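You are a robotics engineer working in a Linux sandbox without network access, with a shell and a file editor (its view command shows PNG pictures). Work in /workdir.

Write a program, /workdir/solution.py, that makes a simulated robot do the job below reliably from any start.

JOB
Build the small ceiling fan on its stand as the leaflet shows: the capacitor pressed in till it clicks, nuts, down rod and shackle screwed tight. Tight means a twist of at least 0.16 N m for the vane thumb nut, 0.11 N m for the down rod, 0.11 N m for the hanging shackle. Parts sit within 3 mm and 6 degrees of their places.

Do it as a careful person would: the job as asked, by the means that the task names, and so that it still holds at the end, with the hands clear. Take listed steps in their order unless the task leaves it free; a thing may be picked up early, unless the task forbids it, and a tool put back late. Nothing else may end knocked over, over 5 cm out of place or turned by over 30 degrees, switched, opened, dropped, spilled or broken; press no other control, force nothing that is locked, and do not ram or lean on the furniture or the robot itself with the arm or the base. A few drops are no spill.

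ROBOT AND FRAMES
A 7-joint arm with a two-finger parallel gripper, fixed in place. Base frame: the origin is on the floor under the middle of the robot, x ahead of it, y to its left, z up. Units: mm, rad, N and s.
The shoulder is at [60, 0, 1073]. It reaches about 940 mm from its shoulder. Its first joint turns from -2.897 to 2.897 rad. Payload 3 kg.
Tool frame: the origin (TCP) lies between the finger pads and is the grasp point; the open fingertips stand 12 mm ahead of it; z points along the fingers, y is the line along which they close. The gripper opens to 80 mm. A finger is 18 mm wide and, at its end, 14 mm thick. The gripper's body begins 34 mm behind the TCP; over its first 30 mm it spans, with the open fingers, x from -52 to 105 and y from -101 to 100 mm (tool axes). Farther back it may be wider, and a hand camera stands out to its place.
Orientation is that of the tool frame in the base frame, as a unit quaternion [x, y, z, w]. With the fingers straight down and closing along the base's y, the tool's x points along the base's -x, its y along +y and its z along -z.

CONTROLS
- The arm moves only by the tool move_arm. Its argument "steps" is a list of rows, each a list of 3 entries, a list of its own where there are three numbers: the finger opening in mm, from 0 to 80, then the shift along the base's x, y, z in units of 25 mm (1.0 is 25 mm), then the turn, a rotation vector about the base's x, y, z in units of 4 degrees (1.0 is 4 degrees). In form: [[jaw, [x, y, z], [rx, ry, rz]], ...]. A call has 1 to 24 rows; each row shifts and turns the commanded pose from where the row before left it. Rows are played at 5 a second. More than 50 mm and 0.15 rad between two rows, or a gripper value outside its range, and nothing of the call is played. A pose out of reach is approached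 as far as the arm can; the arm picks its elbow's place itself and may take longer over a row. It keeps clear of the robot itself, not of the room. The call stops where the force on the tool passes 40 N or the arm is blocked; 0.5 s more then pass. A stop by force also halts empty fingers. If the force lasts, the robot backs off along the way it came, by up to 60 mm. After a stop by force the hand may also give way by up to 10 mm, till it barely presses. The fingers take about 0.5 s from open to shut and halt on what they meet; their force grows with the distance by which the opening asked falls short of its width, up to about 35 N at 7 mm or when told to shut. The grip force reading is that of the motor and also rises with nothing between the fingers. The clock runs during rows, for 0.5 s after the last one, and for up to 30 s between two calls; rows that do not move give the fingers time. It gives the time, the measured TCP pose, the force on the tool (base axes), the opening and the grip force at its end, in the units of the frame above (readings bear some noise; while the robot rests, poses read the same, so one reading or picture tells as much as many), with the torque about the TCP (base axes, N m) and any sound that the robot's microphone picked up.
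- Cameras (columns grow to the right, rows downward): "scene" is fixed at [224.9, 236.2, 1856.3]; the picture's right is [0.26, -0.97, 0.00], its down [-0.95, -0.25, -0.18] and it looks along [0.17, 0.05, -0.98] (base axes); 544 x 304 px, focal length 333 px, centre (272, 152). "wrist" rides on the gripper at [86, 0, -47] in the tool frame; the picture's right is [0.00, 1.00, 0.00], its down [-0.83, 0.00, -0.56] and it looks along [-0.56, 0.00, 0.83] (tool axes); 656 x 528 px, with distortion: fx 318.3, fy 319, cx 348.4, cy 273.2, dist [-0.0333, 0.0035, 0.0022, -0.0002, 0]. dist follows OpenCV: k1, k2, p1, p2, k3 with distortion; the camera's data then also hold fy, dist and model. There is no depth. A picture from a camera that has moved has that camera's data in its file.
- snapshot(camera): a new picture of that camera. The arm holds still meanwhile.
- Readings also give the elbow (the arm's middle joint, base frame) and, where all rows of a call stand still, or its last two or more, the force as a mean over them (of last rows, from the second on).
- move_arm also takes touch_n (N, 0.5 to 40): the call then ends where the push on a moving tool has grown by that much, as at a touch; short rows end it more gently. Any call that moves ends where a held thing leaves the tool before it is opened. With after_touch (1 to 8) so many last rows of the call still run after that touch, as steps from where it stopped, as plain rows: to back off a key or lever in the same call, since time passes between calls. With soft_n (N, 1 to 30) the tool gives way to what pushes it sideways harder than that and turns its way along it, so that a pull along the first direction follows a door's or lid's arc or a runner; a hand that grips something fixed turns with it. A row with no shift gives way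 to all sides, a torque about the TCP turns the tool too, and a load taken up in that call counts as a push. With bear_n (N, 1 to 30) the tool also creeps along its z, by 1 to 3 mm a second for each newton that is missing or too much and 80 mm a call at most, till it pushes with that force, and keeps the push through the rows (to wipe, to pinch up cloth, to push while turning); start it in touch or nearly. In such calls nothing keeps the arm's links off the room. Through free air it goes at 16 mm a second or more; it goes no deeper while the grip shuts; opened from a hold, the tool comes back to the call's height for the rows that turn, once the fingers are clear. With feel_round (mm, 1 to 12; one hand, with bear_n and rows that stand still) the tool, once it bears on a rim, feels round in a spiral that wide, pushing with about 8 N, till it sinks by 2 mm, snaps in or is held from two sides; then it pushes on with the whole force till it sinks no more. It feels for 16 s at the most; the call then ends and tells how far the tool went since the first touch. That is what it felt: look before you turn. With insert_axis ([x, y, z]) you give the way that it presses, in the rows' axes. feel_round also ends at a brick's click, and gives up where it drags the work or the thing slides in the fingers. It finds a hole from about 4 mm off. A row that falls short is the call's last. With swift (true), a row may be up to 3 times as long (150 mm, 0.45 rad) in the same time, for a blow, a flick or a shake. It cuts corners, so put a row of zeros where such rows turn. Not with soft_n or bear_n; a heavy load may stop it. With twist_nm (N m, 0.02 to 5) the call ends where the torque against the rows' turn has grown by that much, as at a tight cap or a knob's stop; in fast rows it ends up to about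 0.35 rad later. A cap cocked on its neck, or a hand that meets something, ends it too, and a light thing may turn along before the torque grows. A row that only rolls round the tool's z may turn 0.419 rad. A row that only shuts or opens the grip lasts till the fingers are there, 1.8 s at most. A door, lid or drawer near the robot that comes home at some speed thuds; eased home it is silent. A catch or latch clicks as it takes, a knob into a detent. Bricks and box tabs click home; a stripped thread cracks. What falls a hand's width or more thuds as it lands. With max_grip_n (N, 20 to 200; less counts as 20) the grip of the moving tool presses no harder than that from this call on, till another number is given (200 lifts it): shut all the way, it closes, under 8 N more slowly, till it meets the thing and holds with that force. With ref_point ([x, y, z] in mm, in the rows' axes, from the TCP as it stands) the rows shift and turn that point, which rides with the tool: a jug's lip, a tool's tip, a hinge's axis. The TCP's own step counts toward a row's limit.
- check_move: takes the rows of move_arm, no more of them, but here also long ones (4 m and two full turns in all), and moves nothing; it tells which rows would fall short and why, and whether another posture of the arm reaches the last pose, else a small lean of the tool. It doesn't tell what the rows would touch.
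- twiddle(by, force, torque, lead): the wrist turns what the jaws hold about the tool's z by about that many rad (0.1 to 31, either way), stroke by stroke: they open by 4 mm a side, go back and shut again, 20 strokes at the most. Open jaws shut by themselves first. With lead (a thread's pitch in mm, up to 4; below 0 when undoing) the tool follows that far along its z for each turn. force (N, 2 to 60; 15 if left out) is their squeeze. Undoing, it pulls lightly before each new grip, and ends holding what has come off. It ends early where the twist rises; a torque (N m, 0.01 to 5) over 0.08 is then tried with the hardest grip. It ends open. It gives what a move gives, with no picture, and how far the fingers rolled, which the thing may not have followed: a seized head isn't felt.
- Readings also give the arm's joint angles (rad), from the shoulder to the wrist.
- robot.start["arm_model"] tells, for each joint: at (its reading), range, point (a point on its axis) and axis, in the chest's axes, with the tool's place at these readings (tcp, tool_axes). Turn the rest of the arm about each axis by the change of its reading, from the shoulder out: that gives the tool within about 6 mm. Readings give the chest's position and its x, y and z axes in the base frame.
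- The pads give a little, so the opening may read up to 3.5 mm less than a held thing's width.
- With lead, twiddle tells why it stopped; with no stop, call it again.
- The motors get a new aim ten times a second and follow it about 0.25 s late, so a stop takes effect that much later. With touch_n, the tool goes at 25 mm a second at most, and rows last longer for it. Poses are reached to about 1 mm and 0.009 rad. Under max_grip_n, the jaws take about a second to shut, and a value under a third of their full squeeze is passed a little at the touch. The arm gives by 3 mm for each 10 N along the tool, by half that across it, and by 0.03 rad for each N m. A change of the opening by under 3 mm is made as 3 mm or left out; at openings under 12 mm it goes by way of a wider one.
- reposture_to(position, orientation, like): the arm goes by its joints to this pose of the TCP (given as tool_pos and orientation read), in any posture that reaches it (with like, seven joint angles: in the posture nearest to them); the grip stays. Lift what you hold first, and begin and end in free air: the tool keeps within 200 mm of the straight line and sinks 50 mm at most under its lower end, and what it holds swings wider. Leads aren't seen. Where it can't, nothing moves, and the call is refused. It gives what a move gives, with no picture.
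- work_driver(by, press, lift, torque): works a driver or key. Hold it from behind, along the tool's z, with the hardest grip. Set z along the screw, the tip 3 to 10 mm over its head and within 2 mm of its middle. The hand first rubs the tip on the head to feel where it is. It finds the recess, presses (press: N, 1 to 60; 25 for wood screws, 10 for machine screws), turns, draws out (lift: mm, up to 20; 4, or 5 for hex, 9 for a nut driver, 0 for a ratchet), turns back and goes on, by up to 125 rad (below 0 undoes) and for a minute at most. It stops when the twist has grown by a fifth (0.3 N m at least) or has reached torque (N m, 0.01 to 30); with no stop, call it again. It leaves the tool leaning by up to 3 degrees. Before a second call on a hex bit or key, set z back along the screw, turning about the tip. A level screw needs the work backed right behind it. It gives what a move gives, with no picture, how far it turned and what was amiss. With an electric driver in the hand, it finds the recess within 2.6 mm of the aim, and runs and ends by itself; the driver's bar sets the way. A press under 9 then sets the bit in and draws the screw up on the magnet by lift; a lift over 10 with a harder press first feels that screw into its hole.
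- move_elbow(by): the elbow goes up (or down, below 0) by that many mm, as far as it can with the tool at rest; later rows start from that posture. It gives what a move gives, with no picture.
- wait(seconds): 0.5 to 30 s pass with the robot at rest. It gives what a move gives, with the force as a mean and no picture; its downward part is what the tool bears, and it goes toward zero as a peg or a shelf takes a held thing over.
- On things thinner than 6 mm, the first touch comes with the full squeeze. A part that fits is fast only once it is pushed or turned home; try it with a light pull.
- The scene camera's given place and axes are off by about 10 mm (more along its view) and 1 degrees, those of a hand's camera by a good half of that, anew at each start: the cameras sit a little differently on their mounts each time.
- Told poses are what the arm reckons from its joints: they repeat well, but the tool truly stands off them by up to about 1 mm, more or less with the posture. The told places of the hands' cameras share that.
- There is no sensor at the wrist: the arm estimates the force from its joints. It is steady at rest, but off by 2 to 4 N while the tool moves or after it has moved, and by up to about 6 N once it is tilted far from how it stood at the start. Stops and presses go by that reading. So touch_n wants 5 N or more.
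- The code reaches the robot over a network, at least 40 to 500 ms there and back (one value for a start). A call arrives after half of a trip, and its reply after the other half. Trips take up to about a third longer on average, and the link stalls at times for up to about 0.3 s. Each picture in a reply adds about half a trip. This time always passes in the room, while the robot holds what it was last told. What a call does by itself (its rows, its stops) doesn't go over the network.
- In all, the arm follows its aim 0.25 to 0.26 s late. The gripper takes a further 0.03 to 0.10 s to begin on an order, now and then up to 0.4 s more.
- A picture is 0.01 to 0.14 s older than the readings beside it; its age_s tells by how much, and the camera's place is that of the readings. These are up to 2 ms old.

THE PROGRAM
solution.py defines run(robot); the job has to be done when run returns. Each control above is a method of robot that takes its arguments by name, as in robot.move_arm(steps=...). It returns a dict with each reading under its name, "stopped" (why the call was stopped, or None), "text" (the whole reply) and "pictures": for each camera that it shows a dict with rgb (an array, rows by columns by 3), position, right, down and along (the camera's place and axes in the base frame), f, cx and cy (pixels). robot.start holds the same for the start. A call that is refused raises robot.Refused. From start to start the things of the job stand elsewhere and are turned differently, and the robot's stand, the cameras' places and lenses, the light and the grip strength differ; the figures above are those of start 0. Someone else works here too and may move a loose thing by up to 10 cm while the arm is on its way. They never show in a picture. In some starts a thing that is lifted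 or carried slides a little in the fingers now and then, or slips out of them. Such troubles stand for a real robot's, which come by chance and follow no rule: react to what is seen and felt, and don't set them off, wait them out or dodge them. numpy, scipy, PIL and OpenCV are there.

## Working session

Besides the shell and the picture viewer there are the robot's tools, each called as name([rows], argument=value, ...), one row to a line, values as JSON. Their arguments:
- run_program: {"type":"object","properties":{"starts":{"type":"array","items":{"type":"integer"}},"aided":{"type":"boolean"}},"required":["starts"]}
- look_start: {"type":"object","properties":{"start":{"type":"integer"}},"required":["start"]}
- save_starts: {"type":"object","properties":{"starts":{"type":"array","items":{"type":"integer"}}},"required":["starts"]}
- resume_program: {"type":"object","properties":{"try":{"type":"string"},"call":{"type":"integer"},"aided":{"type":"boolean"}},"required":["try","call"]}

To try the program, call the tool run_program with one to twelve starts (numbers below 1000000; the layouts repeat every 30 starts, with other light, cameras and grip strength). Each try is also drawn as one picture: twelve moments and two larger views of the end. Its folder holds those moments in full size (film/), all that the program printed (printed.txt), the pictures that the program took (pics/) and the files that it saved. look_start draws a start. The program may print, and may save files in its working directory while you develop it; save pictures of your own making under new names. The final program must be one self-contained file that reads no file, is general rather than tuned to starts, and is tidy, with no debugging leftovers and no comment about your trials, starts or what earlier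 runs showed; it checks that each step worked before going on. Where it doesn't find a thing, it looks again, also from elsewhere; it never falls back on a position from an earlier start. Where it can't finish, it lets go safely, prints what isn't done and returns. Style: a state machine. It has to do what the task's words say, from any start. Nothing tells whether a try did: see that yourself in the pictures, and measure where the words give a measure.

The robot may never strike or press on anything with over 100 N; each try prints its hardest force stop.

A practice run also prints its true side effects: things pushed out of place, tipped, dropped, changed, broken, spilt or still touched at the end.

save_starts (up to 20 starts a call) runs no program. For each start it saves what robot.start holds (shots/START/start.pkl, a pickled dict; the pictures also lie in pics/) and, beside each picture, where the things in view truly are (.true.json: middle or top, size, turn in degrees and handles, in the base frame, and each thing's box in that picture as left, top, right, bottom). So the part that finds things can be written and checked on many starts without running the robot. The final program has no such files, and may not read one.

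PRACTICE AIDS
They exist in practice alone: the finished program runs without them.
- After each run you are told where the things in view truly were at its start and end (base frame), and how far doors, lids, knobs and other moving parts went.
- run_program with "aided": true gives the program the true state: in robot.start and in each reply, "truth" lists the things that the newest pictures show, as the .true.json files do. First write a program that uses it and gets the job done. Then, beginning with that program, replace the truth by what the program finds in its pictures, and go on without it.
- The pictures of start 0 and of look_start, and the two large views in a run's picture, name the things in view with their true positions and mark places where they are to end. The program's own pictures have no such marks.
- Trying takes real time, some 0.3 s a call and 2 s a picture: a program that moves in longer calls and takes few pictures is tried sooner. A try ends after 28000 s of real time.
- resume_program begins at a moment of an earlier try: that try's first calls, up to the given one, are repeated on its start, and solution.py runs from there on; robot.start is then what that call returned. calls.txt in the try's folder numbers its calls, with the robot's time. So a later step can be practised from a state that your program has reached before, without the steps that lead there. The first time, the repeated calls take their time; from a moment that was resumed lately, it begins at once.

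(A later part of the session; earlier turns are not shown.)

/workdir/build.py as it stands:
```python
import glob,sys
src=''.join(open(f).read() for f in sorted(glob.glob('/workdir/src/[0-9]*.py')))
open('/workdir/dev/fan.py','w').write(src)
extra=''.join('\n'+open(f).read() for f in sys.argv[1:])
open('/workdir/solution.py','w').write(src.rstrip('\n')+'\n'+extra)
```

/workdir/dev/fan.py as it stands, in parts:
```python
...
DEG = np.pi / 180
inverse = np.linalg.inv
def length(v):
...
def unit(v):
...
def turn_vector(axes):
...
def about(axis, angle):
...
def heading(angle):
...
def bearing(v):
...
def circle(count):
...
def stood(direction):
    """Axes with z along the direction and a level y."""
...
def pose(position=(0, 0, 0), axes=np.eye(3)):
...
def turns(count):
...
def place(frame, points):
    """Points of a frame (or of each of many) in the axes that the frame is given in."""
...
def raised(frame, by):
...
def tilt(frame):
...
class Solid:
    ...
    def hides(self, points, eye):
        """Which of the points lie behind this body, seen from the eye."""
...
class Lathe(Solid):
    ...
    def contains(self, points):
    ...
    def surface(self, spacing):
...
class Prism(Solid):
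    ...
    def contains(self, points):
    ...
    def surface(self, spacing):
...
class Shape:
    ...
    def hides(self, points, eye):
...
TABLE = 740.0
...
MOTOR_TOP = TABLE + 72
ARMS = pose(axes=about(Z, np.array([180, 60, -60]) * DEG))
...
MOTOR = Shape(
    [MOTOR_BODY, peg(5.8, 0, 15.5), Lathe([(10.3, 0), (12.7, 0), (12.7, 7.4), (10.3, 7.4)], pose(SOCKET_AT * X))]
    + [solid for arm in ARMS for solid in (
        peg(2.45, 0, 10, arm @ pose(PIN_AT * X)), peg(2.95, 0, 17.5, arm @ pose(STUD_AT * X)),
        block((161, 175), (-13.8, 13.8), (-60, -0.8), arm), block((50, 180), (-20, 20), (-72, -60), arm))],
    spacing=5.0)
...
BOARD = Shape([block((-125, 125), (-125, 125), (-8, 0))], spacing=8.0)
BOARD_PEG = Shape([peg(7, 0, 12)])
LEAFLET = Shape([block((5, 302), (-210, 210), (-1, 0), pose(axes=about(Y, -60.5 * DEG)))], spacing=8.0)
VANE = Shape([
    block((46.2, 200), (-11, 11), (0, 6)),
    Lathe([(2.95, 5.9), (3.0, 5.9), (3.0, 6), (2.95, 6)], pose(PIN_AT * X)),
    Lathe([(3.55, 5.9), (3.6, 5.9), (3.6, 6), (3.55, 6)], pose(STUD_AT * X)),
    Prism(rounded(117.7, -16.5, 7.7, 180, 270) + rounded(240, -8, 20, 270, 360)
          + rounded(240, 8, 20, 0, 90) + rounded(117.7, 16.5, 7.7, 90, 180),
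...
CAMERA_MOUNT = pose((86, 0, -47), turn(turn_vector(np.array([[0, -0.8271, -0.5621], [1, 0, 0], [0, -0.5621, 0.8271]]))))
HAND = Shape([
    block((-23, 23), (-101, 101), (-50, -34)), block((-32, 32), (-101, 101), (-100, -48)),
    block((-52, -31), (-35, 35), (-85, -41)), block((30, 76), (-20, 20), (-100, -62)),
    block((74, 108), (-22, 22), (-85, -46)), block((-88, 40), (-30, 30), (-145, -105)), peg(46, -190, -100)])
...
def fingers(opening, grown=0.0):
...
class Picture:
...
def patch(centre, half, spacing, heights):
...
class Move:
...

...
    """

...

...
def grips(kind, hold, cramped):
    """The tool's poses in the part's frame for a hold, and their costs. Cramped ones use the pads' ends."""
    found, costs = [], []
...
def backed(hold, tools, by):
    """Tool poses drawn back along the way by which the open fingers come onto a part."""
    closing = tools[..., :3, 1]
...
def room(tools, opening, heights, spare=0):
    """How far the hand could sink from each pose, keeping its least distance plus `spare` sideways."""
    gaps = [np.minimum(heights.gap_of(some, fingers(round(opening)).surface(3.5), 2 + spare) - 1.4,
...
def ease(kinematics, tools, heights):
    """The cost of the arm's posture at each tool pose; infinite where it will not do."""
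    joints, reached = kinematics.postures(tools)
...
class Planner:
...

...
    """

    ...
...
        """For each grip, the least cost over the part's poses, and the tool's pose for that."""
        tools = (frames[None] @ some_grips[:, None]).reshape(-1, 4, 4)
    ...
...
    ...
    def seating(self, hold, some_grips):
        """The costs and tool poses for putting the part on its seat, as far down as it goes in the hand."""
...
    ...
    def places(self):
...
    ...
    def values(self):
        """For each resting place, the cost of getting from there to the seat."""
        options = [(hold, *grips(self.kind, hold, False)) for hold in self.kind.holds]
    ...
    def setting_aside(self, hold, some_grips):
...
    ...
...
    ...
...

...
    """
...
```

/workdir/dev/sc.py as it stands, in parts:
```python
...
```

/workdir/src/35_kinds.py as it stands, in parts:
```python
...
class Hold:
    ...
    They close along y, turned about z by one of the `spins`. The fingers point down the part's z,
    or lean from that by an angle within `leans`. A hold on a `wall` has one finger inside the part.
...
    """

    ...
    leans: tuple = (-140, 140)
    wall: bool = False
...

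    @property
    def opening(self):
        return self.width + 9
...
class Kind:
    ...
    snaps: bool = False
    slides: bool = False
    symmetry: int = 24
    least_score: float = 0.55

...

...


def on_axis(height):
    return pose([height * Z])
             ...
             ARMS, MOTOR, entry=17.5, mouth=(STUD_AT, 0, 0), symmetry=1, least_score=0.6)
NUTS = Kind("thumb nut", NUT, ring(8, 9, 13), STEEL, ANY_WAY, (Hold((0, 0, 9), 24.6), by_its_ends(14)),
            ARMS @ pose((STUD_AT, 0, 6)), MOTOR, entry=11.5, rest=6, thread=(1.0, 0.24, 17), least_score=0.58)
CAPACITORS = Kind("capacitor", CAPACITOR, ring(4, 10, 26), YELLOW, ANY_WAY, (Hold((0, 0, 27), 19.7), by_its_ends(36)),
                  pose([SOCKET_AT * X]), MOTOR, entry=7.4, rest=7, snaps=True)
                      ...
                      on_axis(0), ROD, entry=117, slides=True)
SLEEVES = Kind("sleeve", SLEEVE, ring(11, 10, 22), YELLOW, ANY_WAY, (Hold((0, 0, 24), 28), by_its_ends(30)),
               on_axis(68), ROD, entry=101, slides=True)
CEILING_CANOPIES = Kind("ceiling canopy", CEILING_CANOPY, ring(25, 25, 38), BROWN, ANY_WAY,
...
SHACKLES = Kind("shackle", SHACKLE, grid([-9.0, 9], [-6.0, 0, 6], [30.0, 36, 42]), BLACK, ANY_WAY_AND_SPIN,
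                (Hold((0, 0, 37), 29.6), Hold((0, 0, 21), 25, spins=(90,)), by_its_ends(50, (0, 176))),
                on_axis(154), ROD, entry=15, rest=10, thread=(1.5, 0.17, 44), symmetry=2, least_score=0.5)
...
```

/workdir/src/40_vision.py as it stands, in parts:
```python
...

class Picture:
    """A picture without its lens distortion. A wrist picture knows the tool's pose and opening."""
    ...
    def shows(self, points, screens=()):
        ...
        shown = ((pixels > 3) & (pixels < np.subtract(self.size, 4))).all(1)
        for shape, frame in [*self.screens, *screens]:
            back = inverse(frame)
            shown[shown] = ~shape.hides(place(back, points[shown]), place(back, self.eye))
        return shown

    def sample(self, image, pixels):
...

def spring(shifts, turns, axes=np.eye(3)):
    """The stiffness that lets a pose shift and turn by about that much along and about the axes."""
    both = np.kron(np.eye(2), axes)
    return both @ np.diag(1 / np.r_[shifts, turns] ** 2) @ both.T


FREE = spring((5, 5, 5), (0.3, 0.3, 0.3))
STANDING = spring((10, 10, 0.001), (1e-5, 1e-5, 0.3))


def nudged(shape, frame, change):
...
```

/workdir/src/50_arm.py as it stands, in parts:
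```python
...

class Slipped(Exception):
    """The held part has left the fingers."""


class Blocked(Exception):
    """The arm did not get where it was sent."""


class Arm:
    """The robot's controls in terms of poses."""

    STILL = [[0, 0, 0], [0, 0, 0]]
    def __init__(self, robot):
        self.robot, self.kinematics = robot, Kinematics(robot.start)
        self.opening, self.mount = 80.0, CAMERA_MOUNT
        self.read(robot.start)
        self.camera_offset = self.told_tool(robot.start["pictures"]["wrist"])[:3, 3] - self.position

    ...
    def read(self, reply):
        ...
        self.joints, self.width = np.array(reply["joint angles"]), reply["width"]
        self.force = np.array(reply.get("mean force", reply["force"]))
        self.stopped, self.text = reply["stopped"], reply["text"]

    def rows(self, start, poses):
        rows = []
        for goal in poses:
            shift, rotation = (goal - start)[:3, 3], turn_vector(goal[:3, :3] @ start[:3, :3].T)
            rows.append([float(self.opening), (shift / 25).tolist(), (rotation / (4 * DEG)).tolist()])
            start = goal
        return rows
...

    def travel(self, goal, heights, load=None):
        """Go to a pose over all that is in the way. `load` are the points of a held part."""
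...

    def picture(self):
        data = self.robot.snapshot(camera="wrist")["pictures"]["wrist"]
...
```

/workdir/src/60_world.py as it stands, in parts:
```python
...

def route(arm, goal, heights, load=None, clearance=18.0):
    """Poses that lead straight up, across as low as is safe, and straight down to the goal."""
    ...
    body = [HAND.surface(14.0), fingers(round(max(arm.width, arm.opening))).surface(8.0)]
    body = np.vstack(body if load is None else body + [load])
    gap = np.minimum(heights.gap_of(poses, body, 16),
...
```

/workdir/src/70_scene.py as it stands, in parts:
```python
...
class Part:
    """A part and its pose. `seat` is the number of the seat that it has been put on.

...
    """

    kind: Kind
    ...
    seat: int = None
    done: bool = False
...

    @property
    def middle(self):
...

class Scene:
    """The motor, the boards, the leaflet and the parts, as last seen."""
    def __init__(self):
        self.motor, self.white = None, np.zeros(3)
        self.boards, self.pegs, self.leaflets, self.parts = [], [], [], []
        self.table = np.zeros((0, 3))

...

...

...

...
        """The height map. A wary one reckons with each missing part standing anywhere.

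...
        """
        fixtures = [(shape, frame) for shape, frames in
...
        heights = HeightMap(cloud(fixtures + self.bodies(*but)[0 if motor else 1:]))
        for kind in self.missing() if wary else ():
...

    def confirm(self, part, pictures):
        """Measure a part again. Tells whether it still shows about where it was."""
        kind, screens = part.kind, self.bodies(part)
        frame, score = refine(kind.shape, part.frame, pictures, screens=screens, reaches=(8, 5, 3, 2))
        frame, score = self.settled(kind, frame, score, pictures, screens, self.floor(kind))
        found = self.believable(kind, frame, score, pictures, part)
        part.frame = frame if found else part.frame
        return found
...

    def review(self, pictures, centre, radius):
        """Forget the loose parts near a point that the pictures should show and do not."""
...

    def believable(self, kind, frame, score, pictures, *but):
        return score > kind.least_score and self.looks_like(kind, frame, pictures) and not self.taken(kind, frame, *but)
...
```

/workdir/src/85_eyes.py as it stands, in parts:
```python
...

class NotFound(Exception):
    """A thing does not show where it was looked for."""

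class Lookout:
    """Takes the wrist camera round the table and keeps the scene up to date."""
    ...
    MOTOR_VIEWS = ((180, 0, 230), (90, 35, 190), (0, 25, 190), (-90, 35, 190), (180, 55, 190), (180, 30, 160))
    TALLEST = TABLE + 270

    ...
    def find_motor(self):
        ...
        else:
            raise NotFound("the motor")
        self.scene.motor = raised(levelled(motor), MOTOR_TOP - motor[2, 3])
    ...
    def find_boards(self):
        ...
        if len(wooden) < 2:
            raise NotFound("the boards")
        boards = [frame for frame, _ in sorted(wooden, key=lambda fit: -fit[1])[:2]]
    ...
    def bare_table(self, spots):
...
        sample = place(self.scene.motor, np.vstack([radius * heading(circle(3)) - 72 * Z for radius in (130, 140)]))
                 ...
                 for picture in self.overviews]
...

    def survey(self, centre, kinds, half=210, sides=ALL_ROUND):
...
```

```bash
cd /workdir; python - <<'EOF'
def sub(f,a,b,n=1):
    s=open(f).read(); assert s.count(a)>=1,(f,a); open(f,'w').write(s.replace(a,b,n))
f='src/35_kinds.py'
sub(f,'''    or lean from that by an angle within `leans`. A hold on a `wall` has one finger inside the part.
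''','''    or lean from that by an angle within `leans`. A hold on a `wall` has one finger inside the part.
    An `endwise` hold closes along z; it only serves to move a lying part.
''')
sub(f,'''    wall: bool = False

    @property
    def opening''','''    wall: bool = False
    endwise: bool = False

    @property
    def opening''')
sub(f,'''def on_axis(height):''','''def by_its_ends(height, leans=(0, 0)):
    return Hold((0, 0, height / 2), height, leans=leans, endwise=True)


def on_axis(height):''')
sub(f,'(Hold((0, 0, 9), 24.6),),','(Hold((0, 0, 9), 24.6), by_its_ends(14)),')
sub(f,'(Hold((0, 0, 27), 19.7),),','(Hold((0, 0, 27), 19.7), by_its_ends(36)),')
sub(f,'(Hold((0, 0, 24), 28),),','(Hold((0, 0, 24), 28), by_its_ends(30)),')
sub(f,'Hold((0, 0, 21), 25, spins=(90,))),','Hold((0, 0, 21), 25, spins=(90,)), by_its_ends(50, (0, 176))),')
f='src/70_scene.py'
sub(f,'''    def heights(self, *but, wary=False):
        """The height map. A wary one reckons with each missing part standing anywhere."""
        fixtures = [(shape, frame) for shape, frames in
                    ((BOARD, self.boards), (BOARD_PEG, self.pegs), (LEAFLET, self.leaflets)) for frame in frames]
''','''    def loose(self):
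        return [part for part in self.parts if part.seat is None]

    def free_seats(self, kind):
        return sorted(set(range(len(kind.seats))) - {part.seat for part in self.of_kind(kind)})

    def heights(self, *but, wary=False, vanes=False):
        """The height map. A wary one reckons with each missing part standing anywhere.

        With `vanes`, it is as it will be when all the vanes are on.
        """
        fixtures = [(shape, frame) for shape, frames in
                    ((BOARD, self.boards), (BOARD_PEG, self.pegs), (LEAFLET, self.leaflets),
                     (VANE, self.motor @ ARMS if vanes else ())) for frame in frames]
''')
EOF
cat > src/80_planner.py <<'EOF'
# ---------------------------------------------------------------------- choosing the grip

PAD_MIDDLE = 3.0
MOST_LEAN = 58 * DEG
REGRIP_COST = 4.0


@dataclasses.dataclass(eq=False)
class Move:
    """How to take a part and where to put it: on a seat, or aside if `seat` is None.

    `grip` is the tool's pose in the part's frame, `tool` its pose at the taking, and `goal` the
    part's pose when it is let go.
    """

    part: Part
    hold: Hold
    grip: np.ndarray
    tool: np.ndarray
    goal: np.ndarray
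    seat: int
    cost: float


@functools.cache
def grips(kind, hold, cramped):
    """The tool's poses in the part's frame for a hold, and their costs. Cramped ones use the pads' ends."""
    found, costs = [], []
    leans = np.arange(hold.leans[0], hold.leans[1] + 1, 4) * DEG
    offsets = itertools.product((0, 3, 6, 8.5), (-5, 0, 5)) if cramped else ((0, 0), (3, 0), (6, 0))
    for spin, lean, (back, side) in itertools.product(hold.spins, leans, offsets):
        axes = about(Z, spin * DEG) @ about(X, hold.endwise * np.pi / 2) @ about(Y, lean) @ pointing_down(0.0)
        grip = pose(hold.centre - axes @ (side, 0, PAD_MIDDLE + back), axes)
        points = place(inverse(grip), kind.shape.surface(3.0))
        behind = points[points[:, 2] < -5] - 4 * Z
        if not (HAND.contains(behind).any() or fingers(round(hold.opening)).contains(points).any()):
            found.append(grip)
            costs.append(0.5 * abs(np.sin(lean / 2)) + 0.03 * (back - 3) ** 2 + 0.2 * abs(side))
    return np.array(found), np.array(costs) + 3 * (hold is not kind.holds[0])


def backed(hold, tools, by):
    """Tool poses drawn back along the way by which the open fingers come onto a part."""
    closing = tools[..., :3, 1]
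    return pose(by * (-tools[..., :3, 2] if hold.wall else unit(Z - closing * closing[..., 2:]))) @ tools


def room(tools, opening, heights, spare=0):
    """How far the hand could sink from each pose, keeping its least distance plus `spare` sideways."""
    gaps = [np.minimum(heights.gap_of(some, fingers(round(opening)).surface(3.5), 2 + spare) - 1.4,
                       heights.gap_of(some, HAND.surface(12.0), 8 + 2 * spare) - 4 - spare)
            for some in np.array_split(tools, len(tools) // 50 + 1)]
    return np.concatenate(gaps)


def ease(kinematics, tools, heights):
    """The cost of the arm's posture at each tool pose; infinite where it will not do."""
    joints, reached = kinematics.postures(tools)
    links, wrist = kinematics.links(joints)
    cost = 2 * length(yaw_and_lean(tools)[1]) ** 2 + 0.1 * (joints[:, 6] - kinematics.range[6].mean()) ** 2
    for angle, distance in ((0.6, 60), (0.4, 35), (0.25, 20)):
        cost += 0.7 * ~kinematics.at_ease(joints, wrist, angle, distance)
    usable = reached & kinematics.at_ease(joints, wrist, 0.15, 8) & (heights.link_gap(links) > 5)
    return np.where(usable, cost, np.inf)


def upright_pose(kinematics, position, heights):
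    """The easiest tool pose that points straight down at a position, and its cost."""
    tools = pose(position, pointing_down(circle(24)))
    cost = ease(kinematics, tools, heights)
    return tools[cost.argmin()], cost.min()


class Planner:
    """Finds the cheapest way for one part to a seat: in one grip, or by way of resting places.

    The parts in `gone` are reckoned to be out of the way.
    """

    def __init__(self, kinematics, scene, part, seat, gone=()):
        self.kinematics, self.scene, self.part, self.kind, self.seat = kinematics, scene, part, part.kind, seat
        self.now = scene.heights(part, *gone)
        self.later = self.now if self.kind is VANES else scene.heights(part, *gone, vanes=True)

    def reaching(self, hold, frames, some_grips, heights, may_rise=0.0, most_slope=0.8):
        """For each grip, the least cost over the part's poses, and the tool's pose for that."""
        tools = (frames[None] @ some_grips[:, None]).reshape(-1, 4, 4)
        cost, rise = np.full(len(tools), np.inf), np.zeros(len(tools))
        live = np.flatnonzero((-tools[:, 2, 2] > np.cos(MOST_LEAN)) & (np.abs(tools[:, 2, 1]) < most_slope))
        rise[live] = np.maximum(-room(tools[live], hold.opening, heights), 0)
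        live, tools = live[rise[live] <= may_rise], raised(tools, rise)
        live = live[room(backed(hold, tools[live], 15), hold.opening, heights) >= 0]
        if len(live):
            cost[live] = ease(self.kinematics, tools[live], heights) + rise[live] / 60 + 4 * tools[live, 2, 1] ** 2
            live = live[np.isfinite(cost[live])]
            for spare in (2, 6):
                cost[live] += room(tools[live], hold.opening, heights, spare) < -0.01
        best = np.arange(len(some_grips)) * len(frames) + cost.reshape(len(some_grips), -1).argmin(1)
        return cost[best], tools[best]

    def taking(self, hold, some_grips, heights):
        """The costs and tool poses for taking the part where it lies. A pose that has failed costs more."""
        frame = self.part.frame
        frames = (pose(frame[:3, 3], stood(frame[:3, 2])) if self.kind.round else frame) @ turns(self.kind.symmetry)
        cost, tools = self.reaching(hold, frames, some_grips, heights)
        for failed in self.part.failed:
            cost += 4 * (length((tools - failed).reshape(-1, 16) / np.tile((1, 1, 1, 10), 4)) < 0.5)
        return cost, tools

    def seating(self, hold, some_grips):
        """The costs and tool poses for putting the part on its seat, as far down as it goes in the hand."""
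        kind, seat = self.kind, self.scene.seat(self.kind, self.seat)
        frames = raised(seat, 0.0 if kind.snaps else kind.rest) @ turns(1 if kind is VANES else 24)
        cost, tools = self.reaching(hold, frames, some_grips, self.later, kind.entry - 20 if kind.slides else 1.5)
        camera_outward = np.sum(tools[:, :3, 0] * seat[:3, 0], 1) > 0
        return cost + (kind is VANES) * camera_outward, tools

    def resting(self, hold, frame, some_grips):
        return self.reaching(hold, frame @ turns(min(self.kind.symmetry, 12)), some_grips, self.later, most_slope=0.25)

    @functools.cached_property
    def places(self):
        """Free poses for the part: upright near the motor's rim, upright or lying on the board or table."""
        shape, heights, scene = self.kind.shape, self.later, self.scene
        upright = turns(1 if self.kind.round else 4)
        lying = pose(axes=stood(heading(circle(8)))) @ pose(-shape.middle)
        frames = [pose(spot) @ upright for spot in place(scene.motor, 74 * heading(circle(3))) if shape.radius < 35]
        spots = np.vstack([place(scene.boards[1], patch((0, 0), 80, 20, [0])), scene.table])
        out = length((spots - self.kinematics.shoulder)[:, :2])
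        cost = (np.maximum(np.abs(out - 560) - 100, 0) + length(spots - self.part.middle) / 8
                + 1000 * (length(spots - self.part.middle) < 60) * self.part.in_the_way
                - sum(np.maximum(heights.gap(spots[:, None], margin), -60) for margin in (24, 40, 60, 90, 120)))
        for _ in range(2):
            spot = spots[cost.argmin()]
            frames.append(pose(spot) @ np.concatenate([upright, lying]))
            cost = cost + 1000 * (length(spots - spot) < 70)
        frames, points = np.concatenate(frames), shape.surface(4.0)
        frames = raised(frames, 0.3 - scene.floor().gap_of(frames, points, 0))
        return frames[(heights.gap_of(frames, points, 6) > -0.5) & (self.kind is not VANES)]

    @functools.cached_property
    def values(self):
        """For each resting place, the cost of getting from there to the seat."""
        options = [(hold, *grips(self.kind, hold, False)) for hold in self.kind.holds]
        final = np.concatenate([self.seating(hold, some)[0] for hold, some, _ in options])
        there = np.array([np.concatenate([self.resting(hold, frame, some)[0] + cost for hold, some, cost in options])
                          for frame in self.places]).reshape(-1, len(final))
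        onward = final
        for _ in range(3):
            values = (there + onward).min(1) + REGRIP_COST
            onward = np.minimum(final, (there + values[:, None]).min(0, initial=np.inf))
        return values

    def setting_aside(self, hold, some_grips):
        """The costs and tool poses for going on by way of a resting place."""
        cost, tools = np.full(len(some_grips), np.inf), some_grips.copy()
        for frame, value in zip(self.places, self.values):
            if np.isfinite(value):
                there, tools_there = self.resting(hold, frame, some_grips)
                better = there + value < cost
                cost[better], tools[better] = there[better] + value, tools_there[better]
        return cost, tools

    def complete(self, hold, some_grips, costs, tools, aside):
        """The best move that begins with one of these grips, or None."""
        onward, ends = (self.setting_aside if aside else self.seating)(hold, some_grips)
        k = (costs + onward).argmin()
        move = Move(self.part, hold, some_grips[k], tools[k], ends[k] @ inverse(some_grips[k]),
                    None if aside else self.seat, costs[k] + onward[k])
        return move if np.isfinite(move.cost) else None

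    def plan(self, cramped, aside):
        moves = []
        for hold in self.kind.holds:
            some, cost = grips(self.kind, hold, cramped)
            first, tools = self.taking(hold, some, self.now)
            live = np.isfinite(first)
            if live.any():
                moves.append(self.complete(hold, some[live], (cost + first)[live], tools[live], aside))
        return min(filter(None, moves), key=lambda move: move.cost, default=None)

    def best(self, asides=(False, True)):
        """The move to make, or None if the part cannot be taken."""
        return next(filter(None, (self.plan(cramped, aside) for cramped in (False, True) for aside in asides)), None)

    def takeable(self, heights, cramped):
        return any(np.isfinite(self.taking(hold, grips(self.kind, hold, cramped)[0], heights)[0]).any()
                   for hold in self.kind.holds)


def clearing(kinematics, scene, part):
    """The move that gets a part out of the way, or None."""
    part.in_the_way = True
    return Planner(kinematics, scene, part, scene.free_seats(part.kind)[0]).best(asides=(True,))


def before_vanes(kinematics, scene):
    """The move that saves a part from being shut in under a vane, or None."""
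    vanes = np.vstack([place(scene.seat(VANES, seat), VANE.surface(12.0)) for seat in scene.free_seats(VANES)])
    for part in scene.loose():
        if part.kind is not VANES and length((vanes - part.middle)[:, :2]).min() < 70 + part.kind.shape.radius:
            planner = Planner(kinematics, scene, part, 0, gone=scene.loose())
            if not planner.takeable(planner.later, False) and (move := clearing(kinematics, scene, part)):
                return move
    return None


def unblocking(kinematics, scene, part):
    """The move that takes away a neighbour which keeps the hand from a part, or None."""
    near = sorted((other for other in scene.loose() if other is not part and length(other.middle - part.middle) < 220),
                  key=lambda other: length((other.middle - part.middle)[:2]) + 100 * (other.kind is RODS))
    for gone in [[other] for other in near] + [near]:
        planner = Planner(kinematics, scene, part, 0, gone)
        if planner.takeable(planner.now, True):
            if move := next(filter(None, (clearing(kinematics, scene, other) for other in gone)), None):
                return move
    return None


def next_move(kinematics, scene, kind):
    """The move that brings a part of this kind nearer to its seat, or None.

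    Vanes are taken from the motor's side of their board, and the seat over that board is filled last.
    """
    parts = sorted((part for part in scene.loose() if part.kind is kind),
                   key=lambda part: length(part.middle - scene.motor[:3, 3]))
    seat = max(scene.free_seats(kind), key=lambda seat: length(scene.seat(kind, seat)[:3] @ (100, 0, 0, 1)
                                                               - scene.boards[0][:3, 3]))
    moves = itertools.chain([before_vanes(kinematics, scene)] if kind is VANES else [],
                            (Planner(kinematics, scene, part, seat).best() for part in parts),
                            (unblocking(kinematics, scene, part) for part in parts))
    return next(filter(None, moves), None)


def nearer_place(kinematics, scene, most=44.0):
    """The shift of the stand, toward the arm and as short as will do, that brings all its threads in reach."""
    heights, around = HeightMap([]), scene.heights(motor=False)
    threads = np.vstack([(scene.motor @ kind.seats)[:, :3, 3] + kind.thread[2] * Z
                         for kind in LEAFLET_ORDER if kind.thread])
    inward, shifts = bearing(kinematics.shoulder - scene.motor[:3, 3]), [np.zeros(3)]
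    for way in heading(inward + np.arange(-40, 41, 20) * DEG):
        along = np.outer(np.linspace(0, most, 5)[1:], way)
        clear = around.gap_of(pose(along) @ scene.motor, MOTOR.surface(4.0), 4) > -0.5
        shifts.extend(along[np.cumprod(clear).astype(bool)])
    costs = [sum(min(upright_pose(kinematics, thread + shift, heights)[1] ** 2, 50) for thread in threads)
             + (4 + length(shift) / 20) * shift.any() for shift in shifts]
    return shifts[np.argmin(costs)]


EOF
python - <<'EOF'
def sub(f,a,b,n=1):
    s=open(f).read(); assert s.count(a)>=1,(f,a); open(f,'w').write(s.replace(a,b,n))
f='/workdir/src/70_scene.py'
sub(f,'''    """A part and its pose. `seat` is the number of the seat that it has been put on."""
''','''    """A part and its pose. `seat` is the number of the seat that it has been put on.

    It is `inspected` once it has been measured from close by. `failed` are the tool poses in which
    it could not be taken.
    """
''')
sub(f,'''    done: bool = False

''','''    done: bool = False
    inspected: bool = False
    in_the_way: bool = False
    failed: list = dataclasses.field(default_factory=list)

''')
sub(f,'def heights(self, *but, wary=False, vanes=False):','def heights(self, *but, wary=False, vanes=False, motor=True):')
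sub(f,'cloud(fixtures + self.bodies(*but))','cloud(fixtures + self.bodies(*but)[0 if motor else 1:])')
f='/workdir/src/85_eyes.py'
sub(f,'''        """The spots that have the colour of the table round the stand."""''','''        """The spots of a grid that lie well within an area with the colour of the table round the stand."""''')
sub(f,'''        return spots[np.any(alike, 0)]
''','''        cells = tuple(np.round((spots - spots.min(0))[:, :2] / 5).astype(int).T)
        bare = np.zeros([index.max() + 1 for index in cells], np.uint8)
        bare[cells] = np.any(alike, 0)
        return spots[cv2.distanceTransform(np.pad(bare, 1), cv2.DIST_L2, 3)[1:-1, 1:-1][cells] > 12]
''')
EOF
python build.py dev/collect2.py; cat > dev/t19.py <<'EOF'
import sc,t16,sys,time,numpy as np,fan as F
for s in (map(int,sys.argv[1:]) if len(sys.argv)>1 else sc.starts()):
    d=sc.load(s); S=sc.scene(d); arm=F.Arm(t16.R(d)); K=arm.kinematics; L=F.Lookout(arm,S); t=time.time()
    L.overviews=[F.Picture(p['data'],p['tool']@d['scene']['mount'],p['tool'],p['width']) for p in d['pics'] if p['tag']=='over']
    S.table=L.bare_table(L.within_reach(F.patch(S.motor[:3,3],700,5,[F.TABLE])))
    sh=F.nearer_place(K,S); S.move_motor(F.pose(sh)@S.motor); out=['shift %.0f'%F.length(sh)]
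    for k in F.LEAFLET_ORDER:
        n=0
        while S.free_seats(k) and any(p.kind is k for p in S.loose()):
            m=F.next_move(K,S,k); n+=1
            if m is None or n>8: out.append('**FAIL %s**'%k.name); S.parts=[p for p in S.parts if p.kind is not k or p.seat is not None]; break
            p=m.part; lean=lambda T:np.degrees(F.length(F.yaw_and_lean(T)[1]))
            out.append('%s%s%s %.0f/%.0f c%.1f'%(p.kind.name[:3],'' if m.hold is p.kind.holds[0] else 'H%d'%p.kind.holds.index(m.hold),'' if m.seat is not None else '>ASIDE(z%.0f t%.0f)'%(F.place(m.goal,p.kind.shape.middle)[2],np.degrees(F.tilt(m.goal))),lean(m.tool),lean(m.goal@m.grip),m.cost))
            p.seat=m.seat; p.frame=m.goal if m.seat is None else S.seat(p.kind,m.seat)
    print(s,'%.0fs'%(time.time()-t),len(S.table),' | '.join(out),flush=True)
EOF
cd dev; OMP_NUM_THREADS=1 python t19.py
```

```text
11 9s 2454 shift 33 | van 8/8 c1.6 | van 0/0 c1.4 | van 4/4 c1.2 | thu 13/8 c1.4 | thu 0/0 c1.0 | mot>ASIDE(z774 t0) 8/8 c4.2 | thu 40/40 c6.7 | cap>ASIDE(z830 t0) 34/56 c11.5 | cap 4/4 c0.0 | dow 28/28 c1.1 | mot 0/0 c3.2 | sle 0/0 c2.7 | cei 0/0 c2.1 | sha 34/56 c5.3
12 5s 5666 shift 0 | van 4/4 c0.7 | van 0/0 c1.4 | van 0/0 c0.2 | thu 4/4 c0.1 | thu 23/20 c2.9 | thu 14/44 c6.3 | cap>ASIDE(z830 t0) 42/48 c8.7 | cap 0/0 c0.0 | dow 0/0 c0.0 | mot 0/0 c3.2 | sle 0/0 c2.7 | cei 0/0 c2.1
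13 6s 2894 shift 0 | van 4/4 c1.2 | van 0/0 c1.4 | van 8/8 c0.6 | thu 12/12 c1.3 | thu 0/0 c0.0 | thu 0/0 c0.0 | cap>ASIDE(z758 t90) 6/6 c12.2 | cap>ASIDE(z830 t0) 42/48 c7.2 | cap 0/0 c0.0 | dow 24/24 c0.8 | mot 4/4 c3.2 | sle 0/0 c2.7 | cei 12/40 c3.4 | sha 38/52 c4.0
14 9s 2211 shift 33 | van 0/0 c0.6 | van 4/4 c1.0 | van 16/16 c3.1 | thu 4/4 c0.2 | thu 0/0 c0.0 | thu 20/20 c2.4 | cap>ASIDE(z750 t90) 2/2 c12.6 | cap>ASIDE(z830 t0) 38/52 c7.3 | cap 0/0 c0.0 | dow 0/0 c0.0 | mot 0/0 c3.2 | sle 0/0 c2.7 | cei 0/0 c2.2 | sha>ASIDE(z761 t90) 7/14 c7.8 | sha 42/48 c2.9
15 9s 3612 shift 0 | van 0/0 c0.5 | van 0/0 c0.2 | van 0/0 c0.6 | thu 28/28 c2.4 | thu 9/12 c1.6 | mot>ASIDE(z774 t0) 16/16 c4.7 | thu 28/28 c2.7 | cei>ASIDE(z772 t0) 19/36 c5.6 | cap>ASIDE(z750 t90) 22/22 c14.4 | cap 46/44 c6.5 | dow 12/12 c0.3 | mot 0/0 c3.2 | sle 0/0 c2.7 | cei 0/0 c1.4 | sha 42/48 c2.8
17 10s 3568 shift 0 | thu>ASIDE(z819 t0) 4/4 c6.4 | van 16/16 c3.9 | van 4/4 c0.6 | van 0/0 c0.2 | thu 0/0 c0.0 | thu 0/0 c0.0 | thu 4/4 c0.0 | cap>ASIDE(z830 t0) 34/56 c9.5 | cap 0/0 c0.0 | dow 8/8 c0.1 | mot 0/0 c3.2 | sle 16/8 c3.1 | cei 11/40 c2.4 | sha>ASIDE(z761 t90) 2/2 c8.0 | sha 50/40 c2.9
19 33s 4274 shift 0 | van 0/0 c0.4 | van 0/0 c1.4 | van 0/0 c0.2 | thu 8/8 c0.2 | thu 20/28 c2.3 | thu 0/0 c0.0 | cap>ASIDE(z750 t90) 2/2 c16.7 | cap>ASIDE(z830 t0) 34/56 c7.5 | cap 0/0 c0.0 | dow 12/12 c0.2 | mot 0/0 c3.2 | sha>ASIDE(z837 t0) 34/56 c9.0 | cei>ASIDE(z772 t0) 0/0 c6.1 | cei>ASIDE(z772 t0) 0/0 c6.1 | cei>ASIDE(z772 t0) 0/0 c6.1 | cei>ASIDE(z772 t0) 0/0 c6.1 | cei>ASIDE(z772 t0) 0/0 c6.1 | cei>ASIDE(z772 t0) 0/0 c6.1 | cei>ASIDE(z772 t0) 0/0 c6.1 | **FAIL sleeve** | cei 0/0 c2.1 | sha 40/40 c2.3
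20 8s 2753 shift 0 | van 0/0 c0.3 | van 0/0 c1.3 | van 0/0 c0.3 | thu 20/20 c4.1 | thu 8/8 c0.2 | thu 8/8 c0.4 | cap>ASIDE(z750 t90) 10/10 c10.0 | cap 34/56 c4.4 | dow 8/8 c0.1 | mot 0/0 c3.2 | sle>ASIDE(z762 t90) 18/18 c12.0 | sle 34/56 c5.4 | cei 16/36 c2.7 | sha 42/48 c3.0
25 6s 4376 shift 0 | van 0/0 c0.4 | van 0/0 c1.7 | van 0/0 c0.2 | thu 4/4 c0.1 | thu 0/0 c0.0 | thu 19/28 c1.2 | cap>ASIDE(z758 t90) 10/10 c11.1 | cap 46/44 c4.8 | dow 0/0 c0.0 | mot 0/0 c3.2 | sle 15/36 c3.8 | cei 0/0 c2.1 | sha 34/56 c3.2
27 8s 4016 shift 0 | van 0/0 c0.4 | van 0/0 c1.4 | van 0/0 c0.2 | thu 0/0 c0.0 | thu 8/8 c0.2 | thu 0/0 c0.0 | cap>ASIDE(z750 t90) 6/6 c15.2 | cap>ASIDE(z830 t0) 34/56 c7.6 | cap 0/0 c0.0 | dow 4/4 c0.0 | mot 5/4 c3.2 | sle 0/0 c2.7 | cei 0/0 c2.1 | sha 34/56 c3.0
```

```bash
cd /workdir/dev; python t15.py 17 19 20 25; python - <<'EOF'
import sc,numpy as np,fan as F
d=sc.load(19); S=sc.scene(d)
for p in S.parts: print(p.kind.name,p.middle,np.degrees(F.tilt(p.frame)).round())
print(S.pegs[0][:3,3],S.pegs[1][:3,3])
print([t for t in d['truth'] if 'sleeve' in t['name']][-1])
EOF
```

```text
17 missing [] | mot 1.2, cei 2.9, dow 1.4, sle 1.8, cap 2.1, sha 2.0, thu 1.6, thu 1.9, thu 2.0, van 1.3, van 1.2, van 1.0 | leaf 23 n1 pegs 2 table 20036
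19 missing [] | mot 0.7, cei 0.4, dow 0.6, sle 0.5 T0/179, cap 1.0, sha 0.6, thu 1.0, thu 1.3, thu 1.2, van 0.8, van 0.5, van 0.6 | leaf 21 n1 pegs 2 table 19368
20 missing [] | mot 0.5, cei 1.0, dow 0.5, sle 1.0, cap 0.5, sha 0.6, thu 0.5, thu 0.6, thu 0.7, van 0.8, van 0.7, van 1.5 | leaf 20 n1 pegs 2 table 16775
25 missing [] | mot 0.4, cei 0.3, dow 0.6, sle 0.9, cap 0.8, sha 0.5, thu 0.6, thu 0.2, thu 0.8, van 0.6, van 0.7, van 0.7 | leaf 21 n1 pegs 2 table 20234
motor canopy [754.28 164.   782.  ] 0.0
ceiling canopy [687.14 -22.39 772.  ] 0.0
down rod [833.2 106.3 832.5] 0.0
sleeve [667.02 106.53 763.  ] 180.0
capacitor [641.58  67.08 757.85] 90.0
shackle [794.07  83.64 760.5 ] 90.0
thumb nut [736.5   56.09 755.  ] 0.0
thumb nut [541.22  86.69 750.87] 48.0
thumb nut [658.38 190.96 755.  ] 0.0
vane [241.37 648.2  765.5 ] 0.0
vane [357.07 524.03 765.5 ] 0.0
vane [299.23 586.24 765.5 ] 0.0
[833.15 107.07 748.  ] [715.25 -15.41 748.  ]
{'name': 'rod sleeve', 'centre': [667.0, 107.0, 763.0], 'size': [28.0, 28.0, 30.0], 'yaw': -44.0, 'tilt': 0, 'foot_top_z': [748.0, 778.0]}
```

```bash
cd /workdir; python - <<'EOF'
def sub(f,a,b,n=1):
    s=open(f).read(); assert s.count(a)>=1,(f,a); open(f,'w').write(s.replace(a,b,n))
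f='src/35_kinds.py'
sub(f,'''    slides: bool = False
''','''    slides: bool = False
    reversible: bool = False
''')
sub(f,'entry=101, slides=True)','entry=101, slides=True, reversible=True)')
sub(f,'thread=(1.0, 0.24, 17)','thread=(1.0, 0.24, 19)')
f='src/80_planner.py'
sub(f,'''        frame = self.part.frame
        frames = (pose(frame[:3, 3], stood(frame[:3, 2])) if self.kind.round else frame) @ turns(self.kind.symmetry)
        cost''','''        kind, frame = self.kind, self.part.frame
        frames = (pose(frame[:3, 3], stood(frame[:3, 2])) if kind.round else frame) @ turns(kind.symmetry)
        if kind.reversible:
            frames = np.concatenate([frames, spun(kind.shape, frames, X, np.pi)])
        cost''')
sub(f,'''    for gone in [[other] for other in near] + [near]:
        planner = Planner(kinematics, scene, part, 0, gone)
        if planner.takeable(planner.now, True):
            if move := next(filter(None, (clearing(kinematics, scene, other) for other in gone)), None):
                return move
    return None
''','''    for gone in [[]] + [[other] for other in near] + [near]:
        planner = Planner(kinematics, scene, part, 0, gone)
        if planner.takeable(planner.now, True):
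            move = next(filter(None, (clearing(kinematics, scene, other) for other in gone)), None)
            if move or not gone:
                return move
    return None
''')
sub(f,'''def upright_pose(kinematics, position, heights):
    """The easiest tool pose that points straight down at a position, and its cost."""
    tools = pose(position, pointing_down(circle(24)))
    cost = ease(kinematics, tools, heights)
''','''def upright_pose(kinematics, position, heights, opening, yaws=circle(24)):
    """The easiest free tool pose that points straight down at a position, and its cost."""
    tools = pose(position, pointing_down(yaws))
    cost = ease(kinematics, tools, heights) + 10 * np.maximum(-room(tools, opening, heights), 0)
''')
sub(f,'thread + shift, heights)[1]','thread + shift, heights, 0)[1]')

f='src/40_vision.py'
sub(f,'''def spring(shifts, turns, axes=np.eye(3)):
    """The stiffness that lets a pose shift and turn by about that much along and about the axes."""
    both = np.kron(np.eye(2), axes)
    return both @ np.diag(1 / np.r_[shifts, turns] ** 2) @ both.T
''','''def spring(shifts, turns, axes=np.eye(3), pivot=np.zeros(3)):
    """The stiffness that lets a pose shift and turn by about that much along and about the axes.

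    The turns are about a pivot, given from the shape's middle.
    """
    strain = np.kron(np.eye(2), axes.T)
    strain[:3, 3:] = axes.T @ np.cross(np.eye(3), pivot).T
    return strain.T @ np.diag(1 / np.r_[shifts, turns] ** 2) @ strain
''')

f='src/50_arm.py'
sub(f,'''class Slipped(Exception):
    """The held part has left the fingers."""


class Blocked(Exception):
    """The arm did not get where it was sent."""
''','''class Trouble(Exception):
    """A step did not work."""


class Slipped(Trouble):
    """The held part has left the fingers."""
''')
sub(f,'''    """The robot's controls in terms of poses."""
''','''    """The robot's controls in terms of poses. `load` are the points of a held part in the tool's frame."""
''')
sub(f,'''        self.opening, self.mount = 80.0, CAMERA_MOUNT
''','''        self.opening, self.mount = 80.0, CAMERA_MOUNT
        self.load, self.least_width = None, 0.0
''')
sub(f,'''        self.force = np.array(reply.get("mean force", reply["force"]))
        self.stopped, self.text = reply["stopped"], reply["text"]
''','''        self.stopped, self.text = reply["stopped"], reply["text"]
        if self.load is not None and self.width < self.least_width:
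            self.load = None
            raise Slipped("the part has slipped out of the fingers")

    def heard(self, sound):
        return any("heard" in line and sound in line for line in self.text.splitlines())
''')
s=open(f).read()
a=s.index('    def travel(self, goal'); b=s.index('    def picture(self)')
s=s[:a]+'''    def settle(self, goal):
        """Go to a pose nearby, and take up what is left of the way."""
        for _ in range(4):
            if not self.follow([goal], 20.0):
                raise Trouble(self.stopped)
            error = inverse(self.tool) @ goal
            if length(error[:3, 3]) < 0.3 and length(turn_vector(error[:3, :3])) < 0.003:
                return

    def travel(self, goal, heights):
        """Go to a pose over all that is in the way."""
        arrived = self.follow(route(self, goal, heights), 45.0 if self.load is None else 30.0)
        if not arrived or length(self.position - goal[:3, 3]) > 8:
            raise Trouble(self.stopped or "a pose is out of reach")

    def sink(self, depth, touch, stride=1.5):
        """Go straight down until the tool is touched with that force. Tells whether it was."""
        return not self.follow([raised(self.tool, -depth)], stride, touch_n=touch)

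    def feel_round(self, force):
        """Feel round for the hole, pushing straight down."""
        self.play([[float(self.opening), *self.STILL]] * 3, bear_n=force, feel_round=4, insert_axis=[0, 0, -1])

    def grip(self, opening):
        self.opening, self.load = opening, None
        self.play([[float(opening), *self.STILL]] * 2)

    def twiddle(self, pitch, torque):
        """Screw on what is between the fingers by some turns. Tells whether it has come tight."""
        self.read(self.robot.twiddle(by=31, lead=pitch, torque=torque))
        self.opening = self.width
        return "rose to the torque" in self.text

'''+s[b:]
open(f,'w').write(s)
f='src/60_world.py'
sub(f,'def route(arm, goal, heights, load=None, clearance=18.0):','def route(arm, goal, heights, clearance=18.0):')
sub(f,'body if load is None else body + [load]','body if arm.load is None else body + [arm.load]')

f='src/70_scene.py'
sub(f,'''    It is `inspected` once it has been measured from close by. `failed` are the tool poses in which
    it could not be taken.
''','''    It is `fast` once it has clicked or come tight there, and `done` once it has been seen in place.
    It is `inspected` once it has been measured from close by. `lettering` sums the signs that a
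    capacitor's z points to its top. `failed` are the tool poses in which it could not be taken.
''')
sub(f,'''    done: bool = False
''','''    fast: bool = False
    done: bool = False
''')
sub(f,'''    in_the_way: bool = False
''','''    in_the_way: bool = False
    lettering: float = 0.0
''')
sub(f,'''        self.boards, self.pegs, self.leaflets, self.parts = [], [], [], []
''','''        self.boards, self.pegs, self.leaflets, self.parts, self.lost_at = [], [], [], [], []
''')
s=open(f).read()
a=s.index('    def review(self'); b=s.index('    def believable(')
s=s[:a]+'''    def glimpse(self, part, picture):
        """The part's pose and score by one picture, taking its height and tilt as known."""
        return refine(part.kind.shape, part.frame, [picture], ABOUT_THERE, self.bodies(part))

    def forget(self, part):
        self.parts.remove(part)
        self.lost_at.append(part.middle)

    def review(self, pictures, centre, radius):
        """Measure the loose parts near a point again; forget those that the pictures should show and do not."""
        for part in self.loose():
            showing = self.in_view(part, pictures) if length((part.middle - centre)[:2]) < radius else []
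            if len(showing) == 1 and self.glimpse(part, showing[0])[1] < 0.7 * part.kind.least_score:
                self.forget(part)
            elif len(showing) > 1 and not part.inspected and not self.confirm(part, showing):
                self.forget(part)

'''+s[b:]
s=s.replace('''class Scene:''','''def lettering(frame, picture):
    """How much more of the capacitor's print shows just over its middle than just under it."""
    angles, levels = circle(96), np.arange(4, 32.1, 0.5)
    points = place(frame, 9.85 * heading(angles)[:, None] + np.outer(levels, Z))
    brightness = np.log(picture.sample(picture.rgb, picture.pixels(points))[..., :2].sum(2) + 8)
    facing = np.sum(heading(angles) @ frame[:3, :3].T * unit(picture.eye - points[:, 28]), 1) > 0.3
    ink = np.clip(np.median(brightness, 1, keepdims=True) - brightness - 0.12, 0, 0.5)[facing].sum(0)
    return ink[np.abs(levels - 22.25) < 3.75].sum() - ink[np.abs(levels - 13.75) < 3.75].sum()


class Scene:''')
open(f,'w').write(s)
sub('src/40_vision.py','''STANDING = spring((10, 10, 0.001), (1e-5, 1e-5, 0.3))
''','''STANDING = spring((10, 10, 0.001), (1e-5, 1e-5, 0.3))
ABOUT_THERE = spring((1, 1, 0.001), (1e-5, 1e-5, 0.02))
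''')
f='src/85_eyes.py'
s=open(f).read()
a=s.index('class NotFound'); b=s.index('class Lookout')
s=s[:a]+s[b:]
s=s.replace('raise NotFound("the motor")','raise Trouble("the motor does not show")').replace('raise NotFound("the boards")','raise Trouble("the boards do not show")')
s=s.rstrip('\n')+'''

    def follow_motor(self):
        """Measure the motor again, also if it has been moved."""
        scene = self.scene
        pictures = self.look(scene.motor[:3, 3], 330, self.ALL_ROUND, HeightMap([], self.TALLEST))
        frame, score = refine(MOTOR, scene.motor, pictures, STANDING, scene.bodies()[1:], reaches=(8, 5, 3, 2))
        if score < 0.55:
            frames = search(MOTOR, about(Z, circle(30) / 3), patch(scene.motor[:3, 3], 140, 4, [TABLE]), pictures, 3, 3)
            frames = [raised(frame, MOTOR_TOP - frame[2, 3]) @ third for frame in frames for third in turns(3)]
            frame, score = best_fit(MOTOR, frames, pictures, STANDING)
        if score < 0.4:
            raise Trouble("the motor does not show")
        scene.move_motor(frame)

    def close_views(self, part):
        """Pictures of a part from close by, each from another side from which it is not hidden."""
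        scene, eyes = self.scene, []
        heights, points = scene.heights(), place(part.frame, part.kind.shape.surface(4.0))[::5]
        for azimuth, slant in self.CLOSE_SIDES:
            tool = viewpoint(self.arm, heights, part.middle, 150 + part.kind.shape.radius,
                             bearing(part.middle - self.shoulder) + azimuth * DEG, slant * DEG)
            if tool is None:
                continue
            eye = (tool @ self.arm.mount)[:3, 3]
            apart = all(unit(eye - part.middle) @ unit(other - part.middle) < np.cos(28 * DEG) for other in eyes)
            if apart and unhidden(points, eye, scene.bodies(part)).mean() > 0.75:
                eyes.append(eye)
                self.arm.travel(tool, heights)
                yield self.arm.picture()

    def inspect(self, part):
        """Measure a loose part closely, or forget it. A first look from higher up shows if things were moved."""
        scene, kind, known = self.scene, part.kind, len(self.scene.parts)
        scene.review(self.look(part.middle, 320, [(180, 15)], scene.heights()), part.middle, 220)
        if len(scene.parts) < known:
            return
        views = self.close_views(part)
        pictures = list(itertools.islice(views, 2))
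        fits = [scene.measure(part, pictures), scene.fit_near(kind, part.middle, 6, pictures, part)] if pictures else []
        frame, score = max(fits[:1] if kind is CAPACITORS else fits, key=lambda fit: fit[1], default=(None, 0.0))
        if not scene.believable(kind, frame, score, pictures, part):
            scene.forget(part)
            return
        part.frame, part.inspected = frame, True
        if kind is CAPACITORS:
            part.lettering += sum(lettering(frame, picture) for picture in pictures)
            while abs(part.lettering) < 6 and (picture := next(views, None)):
                part.lettering += lettering(scene.glimpse(part, picture)[0], picture)
            if part.lettering < 0:
                part.frame, part.lettering = spun(kind.shape, frame, X, np.pi), -part.lettering
        scene.review(pictures, part.middle, 130)

    def on_fan(self, part):
        """Where a part that was put on its seat shows, at any height on the way down, or None."""
        scene, kind = self.scene, part.kind
        pictures = list(itertools.islice(self.close_views(part), 2))
        frame, score = refine(MOTOR, scene.motor, pictures, ABOUT_THERE, scene.bodies()[1:])
        if score > 0.5 and not kind.slides and kind is not SHACKLES:
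            scene.move_motor(frame)
        seat, screens = scene.seat(kind, part.seat), scene.bodies(part)
        spins = turns(36)[:18] if kind is SHACKLES else turns(1)
        for levels in ([0.0], np.arange(2, kind.entry + 3, 2)):
            frames = np.concatenate([raised(seat, level) @ spins for level in levels])
            rough = match(kind.shape, frames[:, :3, :3], place(frames, kind.shape.middle[None]), pictures, 1.5)
            frame, score = best_fit(kind.shape, frames[np.argsort(-rough[:, 0])[:3]], pictures, SEATED, screens)
            if score > kind.least_score and scene.looks_like(kind, frame, pictures):
                return frame
        return None


'''
s=s.replace('''    TALLEST =''','''    CLOSE_SIDES = ((120, 32), (-120, 32), (180, 45), (60, 30), (-60, 30), (0, 25), (180, 0), (90, 50), (-90, 50))
    TALLEST =''')
open(f,'w').write(s)
sub('src/40_vision.py','''ABOUT_THERE =''','''SEATED = spring((1, 1, 1), (0.01, 0.01, 0.1))
ABOUT_THERE =''')
sub('src/40_vision.py','''        for shape, frame in [*self.screens, *screens]:
            back = inverse(frame)
            shown[shown] = ~shape.hides(place(back, points[shown]), place(back, self.eye))
        return shown
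''','''        shown[shown] = unhidden(points[shown], self.eye, [*self.screens, *screens])
        return shown
''')
sub('src/40_vision.py','''class Picture:''','''def unhidden(points, eye, screens):
    """Which points lie behind none of the screens, each of them a shape and its pose."""
    shown = np.ones(len(points), bool)
    for shape, frame in screens:
        back = inverse(frame)
        shown[shown] = ~shape.hides(place(back, points[shown]), place(back, eye))
    return shown


class Picture:''')
sub('src/70_scene.py','''    def confirm(self, part, pictures):
        """Measure a part again. Tells whether it still shows about where it was."""
        kind, screens = part.kind, self.bodies(part)
        frame, score = refine(kind.shape, part.frame, pictures, screens=screens, reaches=(8, 5, 3, 2))
        frame, score = self.settled(kind, frame, score, pictures, screens, self.floor(kind))
        found = self.believable(kind, frame, score, pictures, part)
''','''    def measure(self, part, pictures):
        """The part's pose near the known one, and its score."""
        kind, screens = part.kind, self.bodies(part)
        fits = [refine(kind.shape, part.frame, pictures, screens=screens, reaches=reaches)
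                for reaches in ((3, 2), (8, 5, 3, 2))]
        return self.settled(kind, *max(fits, key=lambda fit: fit[1]), pictures, screens, self.floor(kind))

    def confirm(self, part, pictures):
        """Measure a part again. Tells whether it still shows about where it was."""
        frame, score = self.measure(part, pictures)
        found = self.believable(part.kind, frame, score, pictures, part)
''')
EOF
grep -n "heard" runs/0*/printed.txt runs/0*/log.txt 2>/dev/null | head -3 | cut -c1-600; grep -n "rose to" runs/0*/printed.txt | head -2 | cut -c1-700
```

```text
runs/010_start0/printed.txt:17:time: 252.2 | tool_pos: [491.4, 463.8, 843.6] | orientation: [-0.383, 0.924, 0.001, 0.003] | force: [-3.6, 0.0, 9.7] | mean force: [-3.3, 0.03, 9.29] | torque: [0.02, -0.05, -0.01] | width: 18.9 | gripper_force: 35.1 | heard: snap | stops so far: 1, the hardest at 40 N {}
runs/008_start0/printed.txt:20:time: 190.7 | tool_pos: [453.7, 518.9, 836.1] | orientation: [0.778, -0.628, -0.002, -0.002] | force: [-1.3, -0.2, -1.0] | mean force: [-1.29, -0.18, -0.92] | torque: [0.04, -0.17, -0.01] | width: 37.7 | gripper_force: 0.0 | fingers rolled: 3.892 | strokes: 4 | stopped: the twist at the wrist rose to the torque asked for
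runs/009_start0/printed.txt:32:time: 426.9 | tool_pos: [473.4, 446.4, 964.4] | orientation: [0.803, -0.596, -0.006, -0.004] | force: [0.5, 0.4, -0.8] | mean force: [0.39, 0.4, -0.68] | torque: [0.06, -0.02, 0.06] | width: 28.5 | gripper_force: 0.0 | stops so far: 1, the hardest at 40 N | fingers rolled: 3.665 | strokes: 4 | stopped: the twist at the wrist rose to the torque asked for
```

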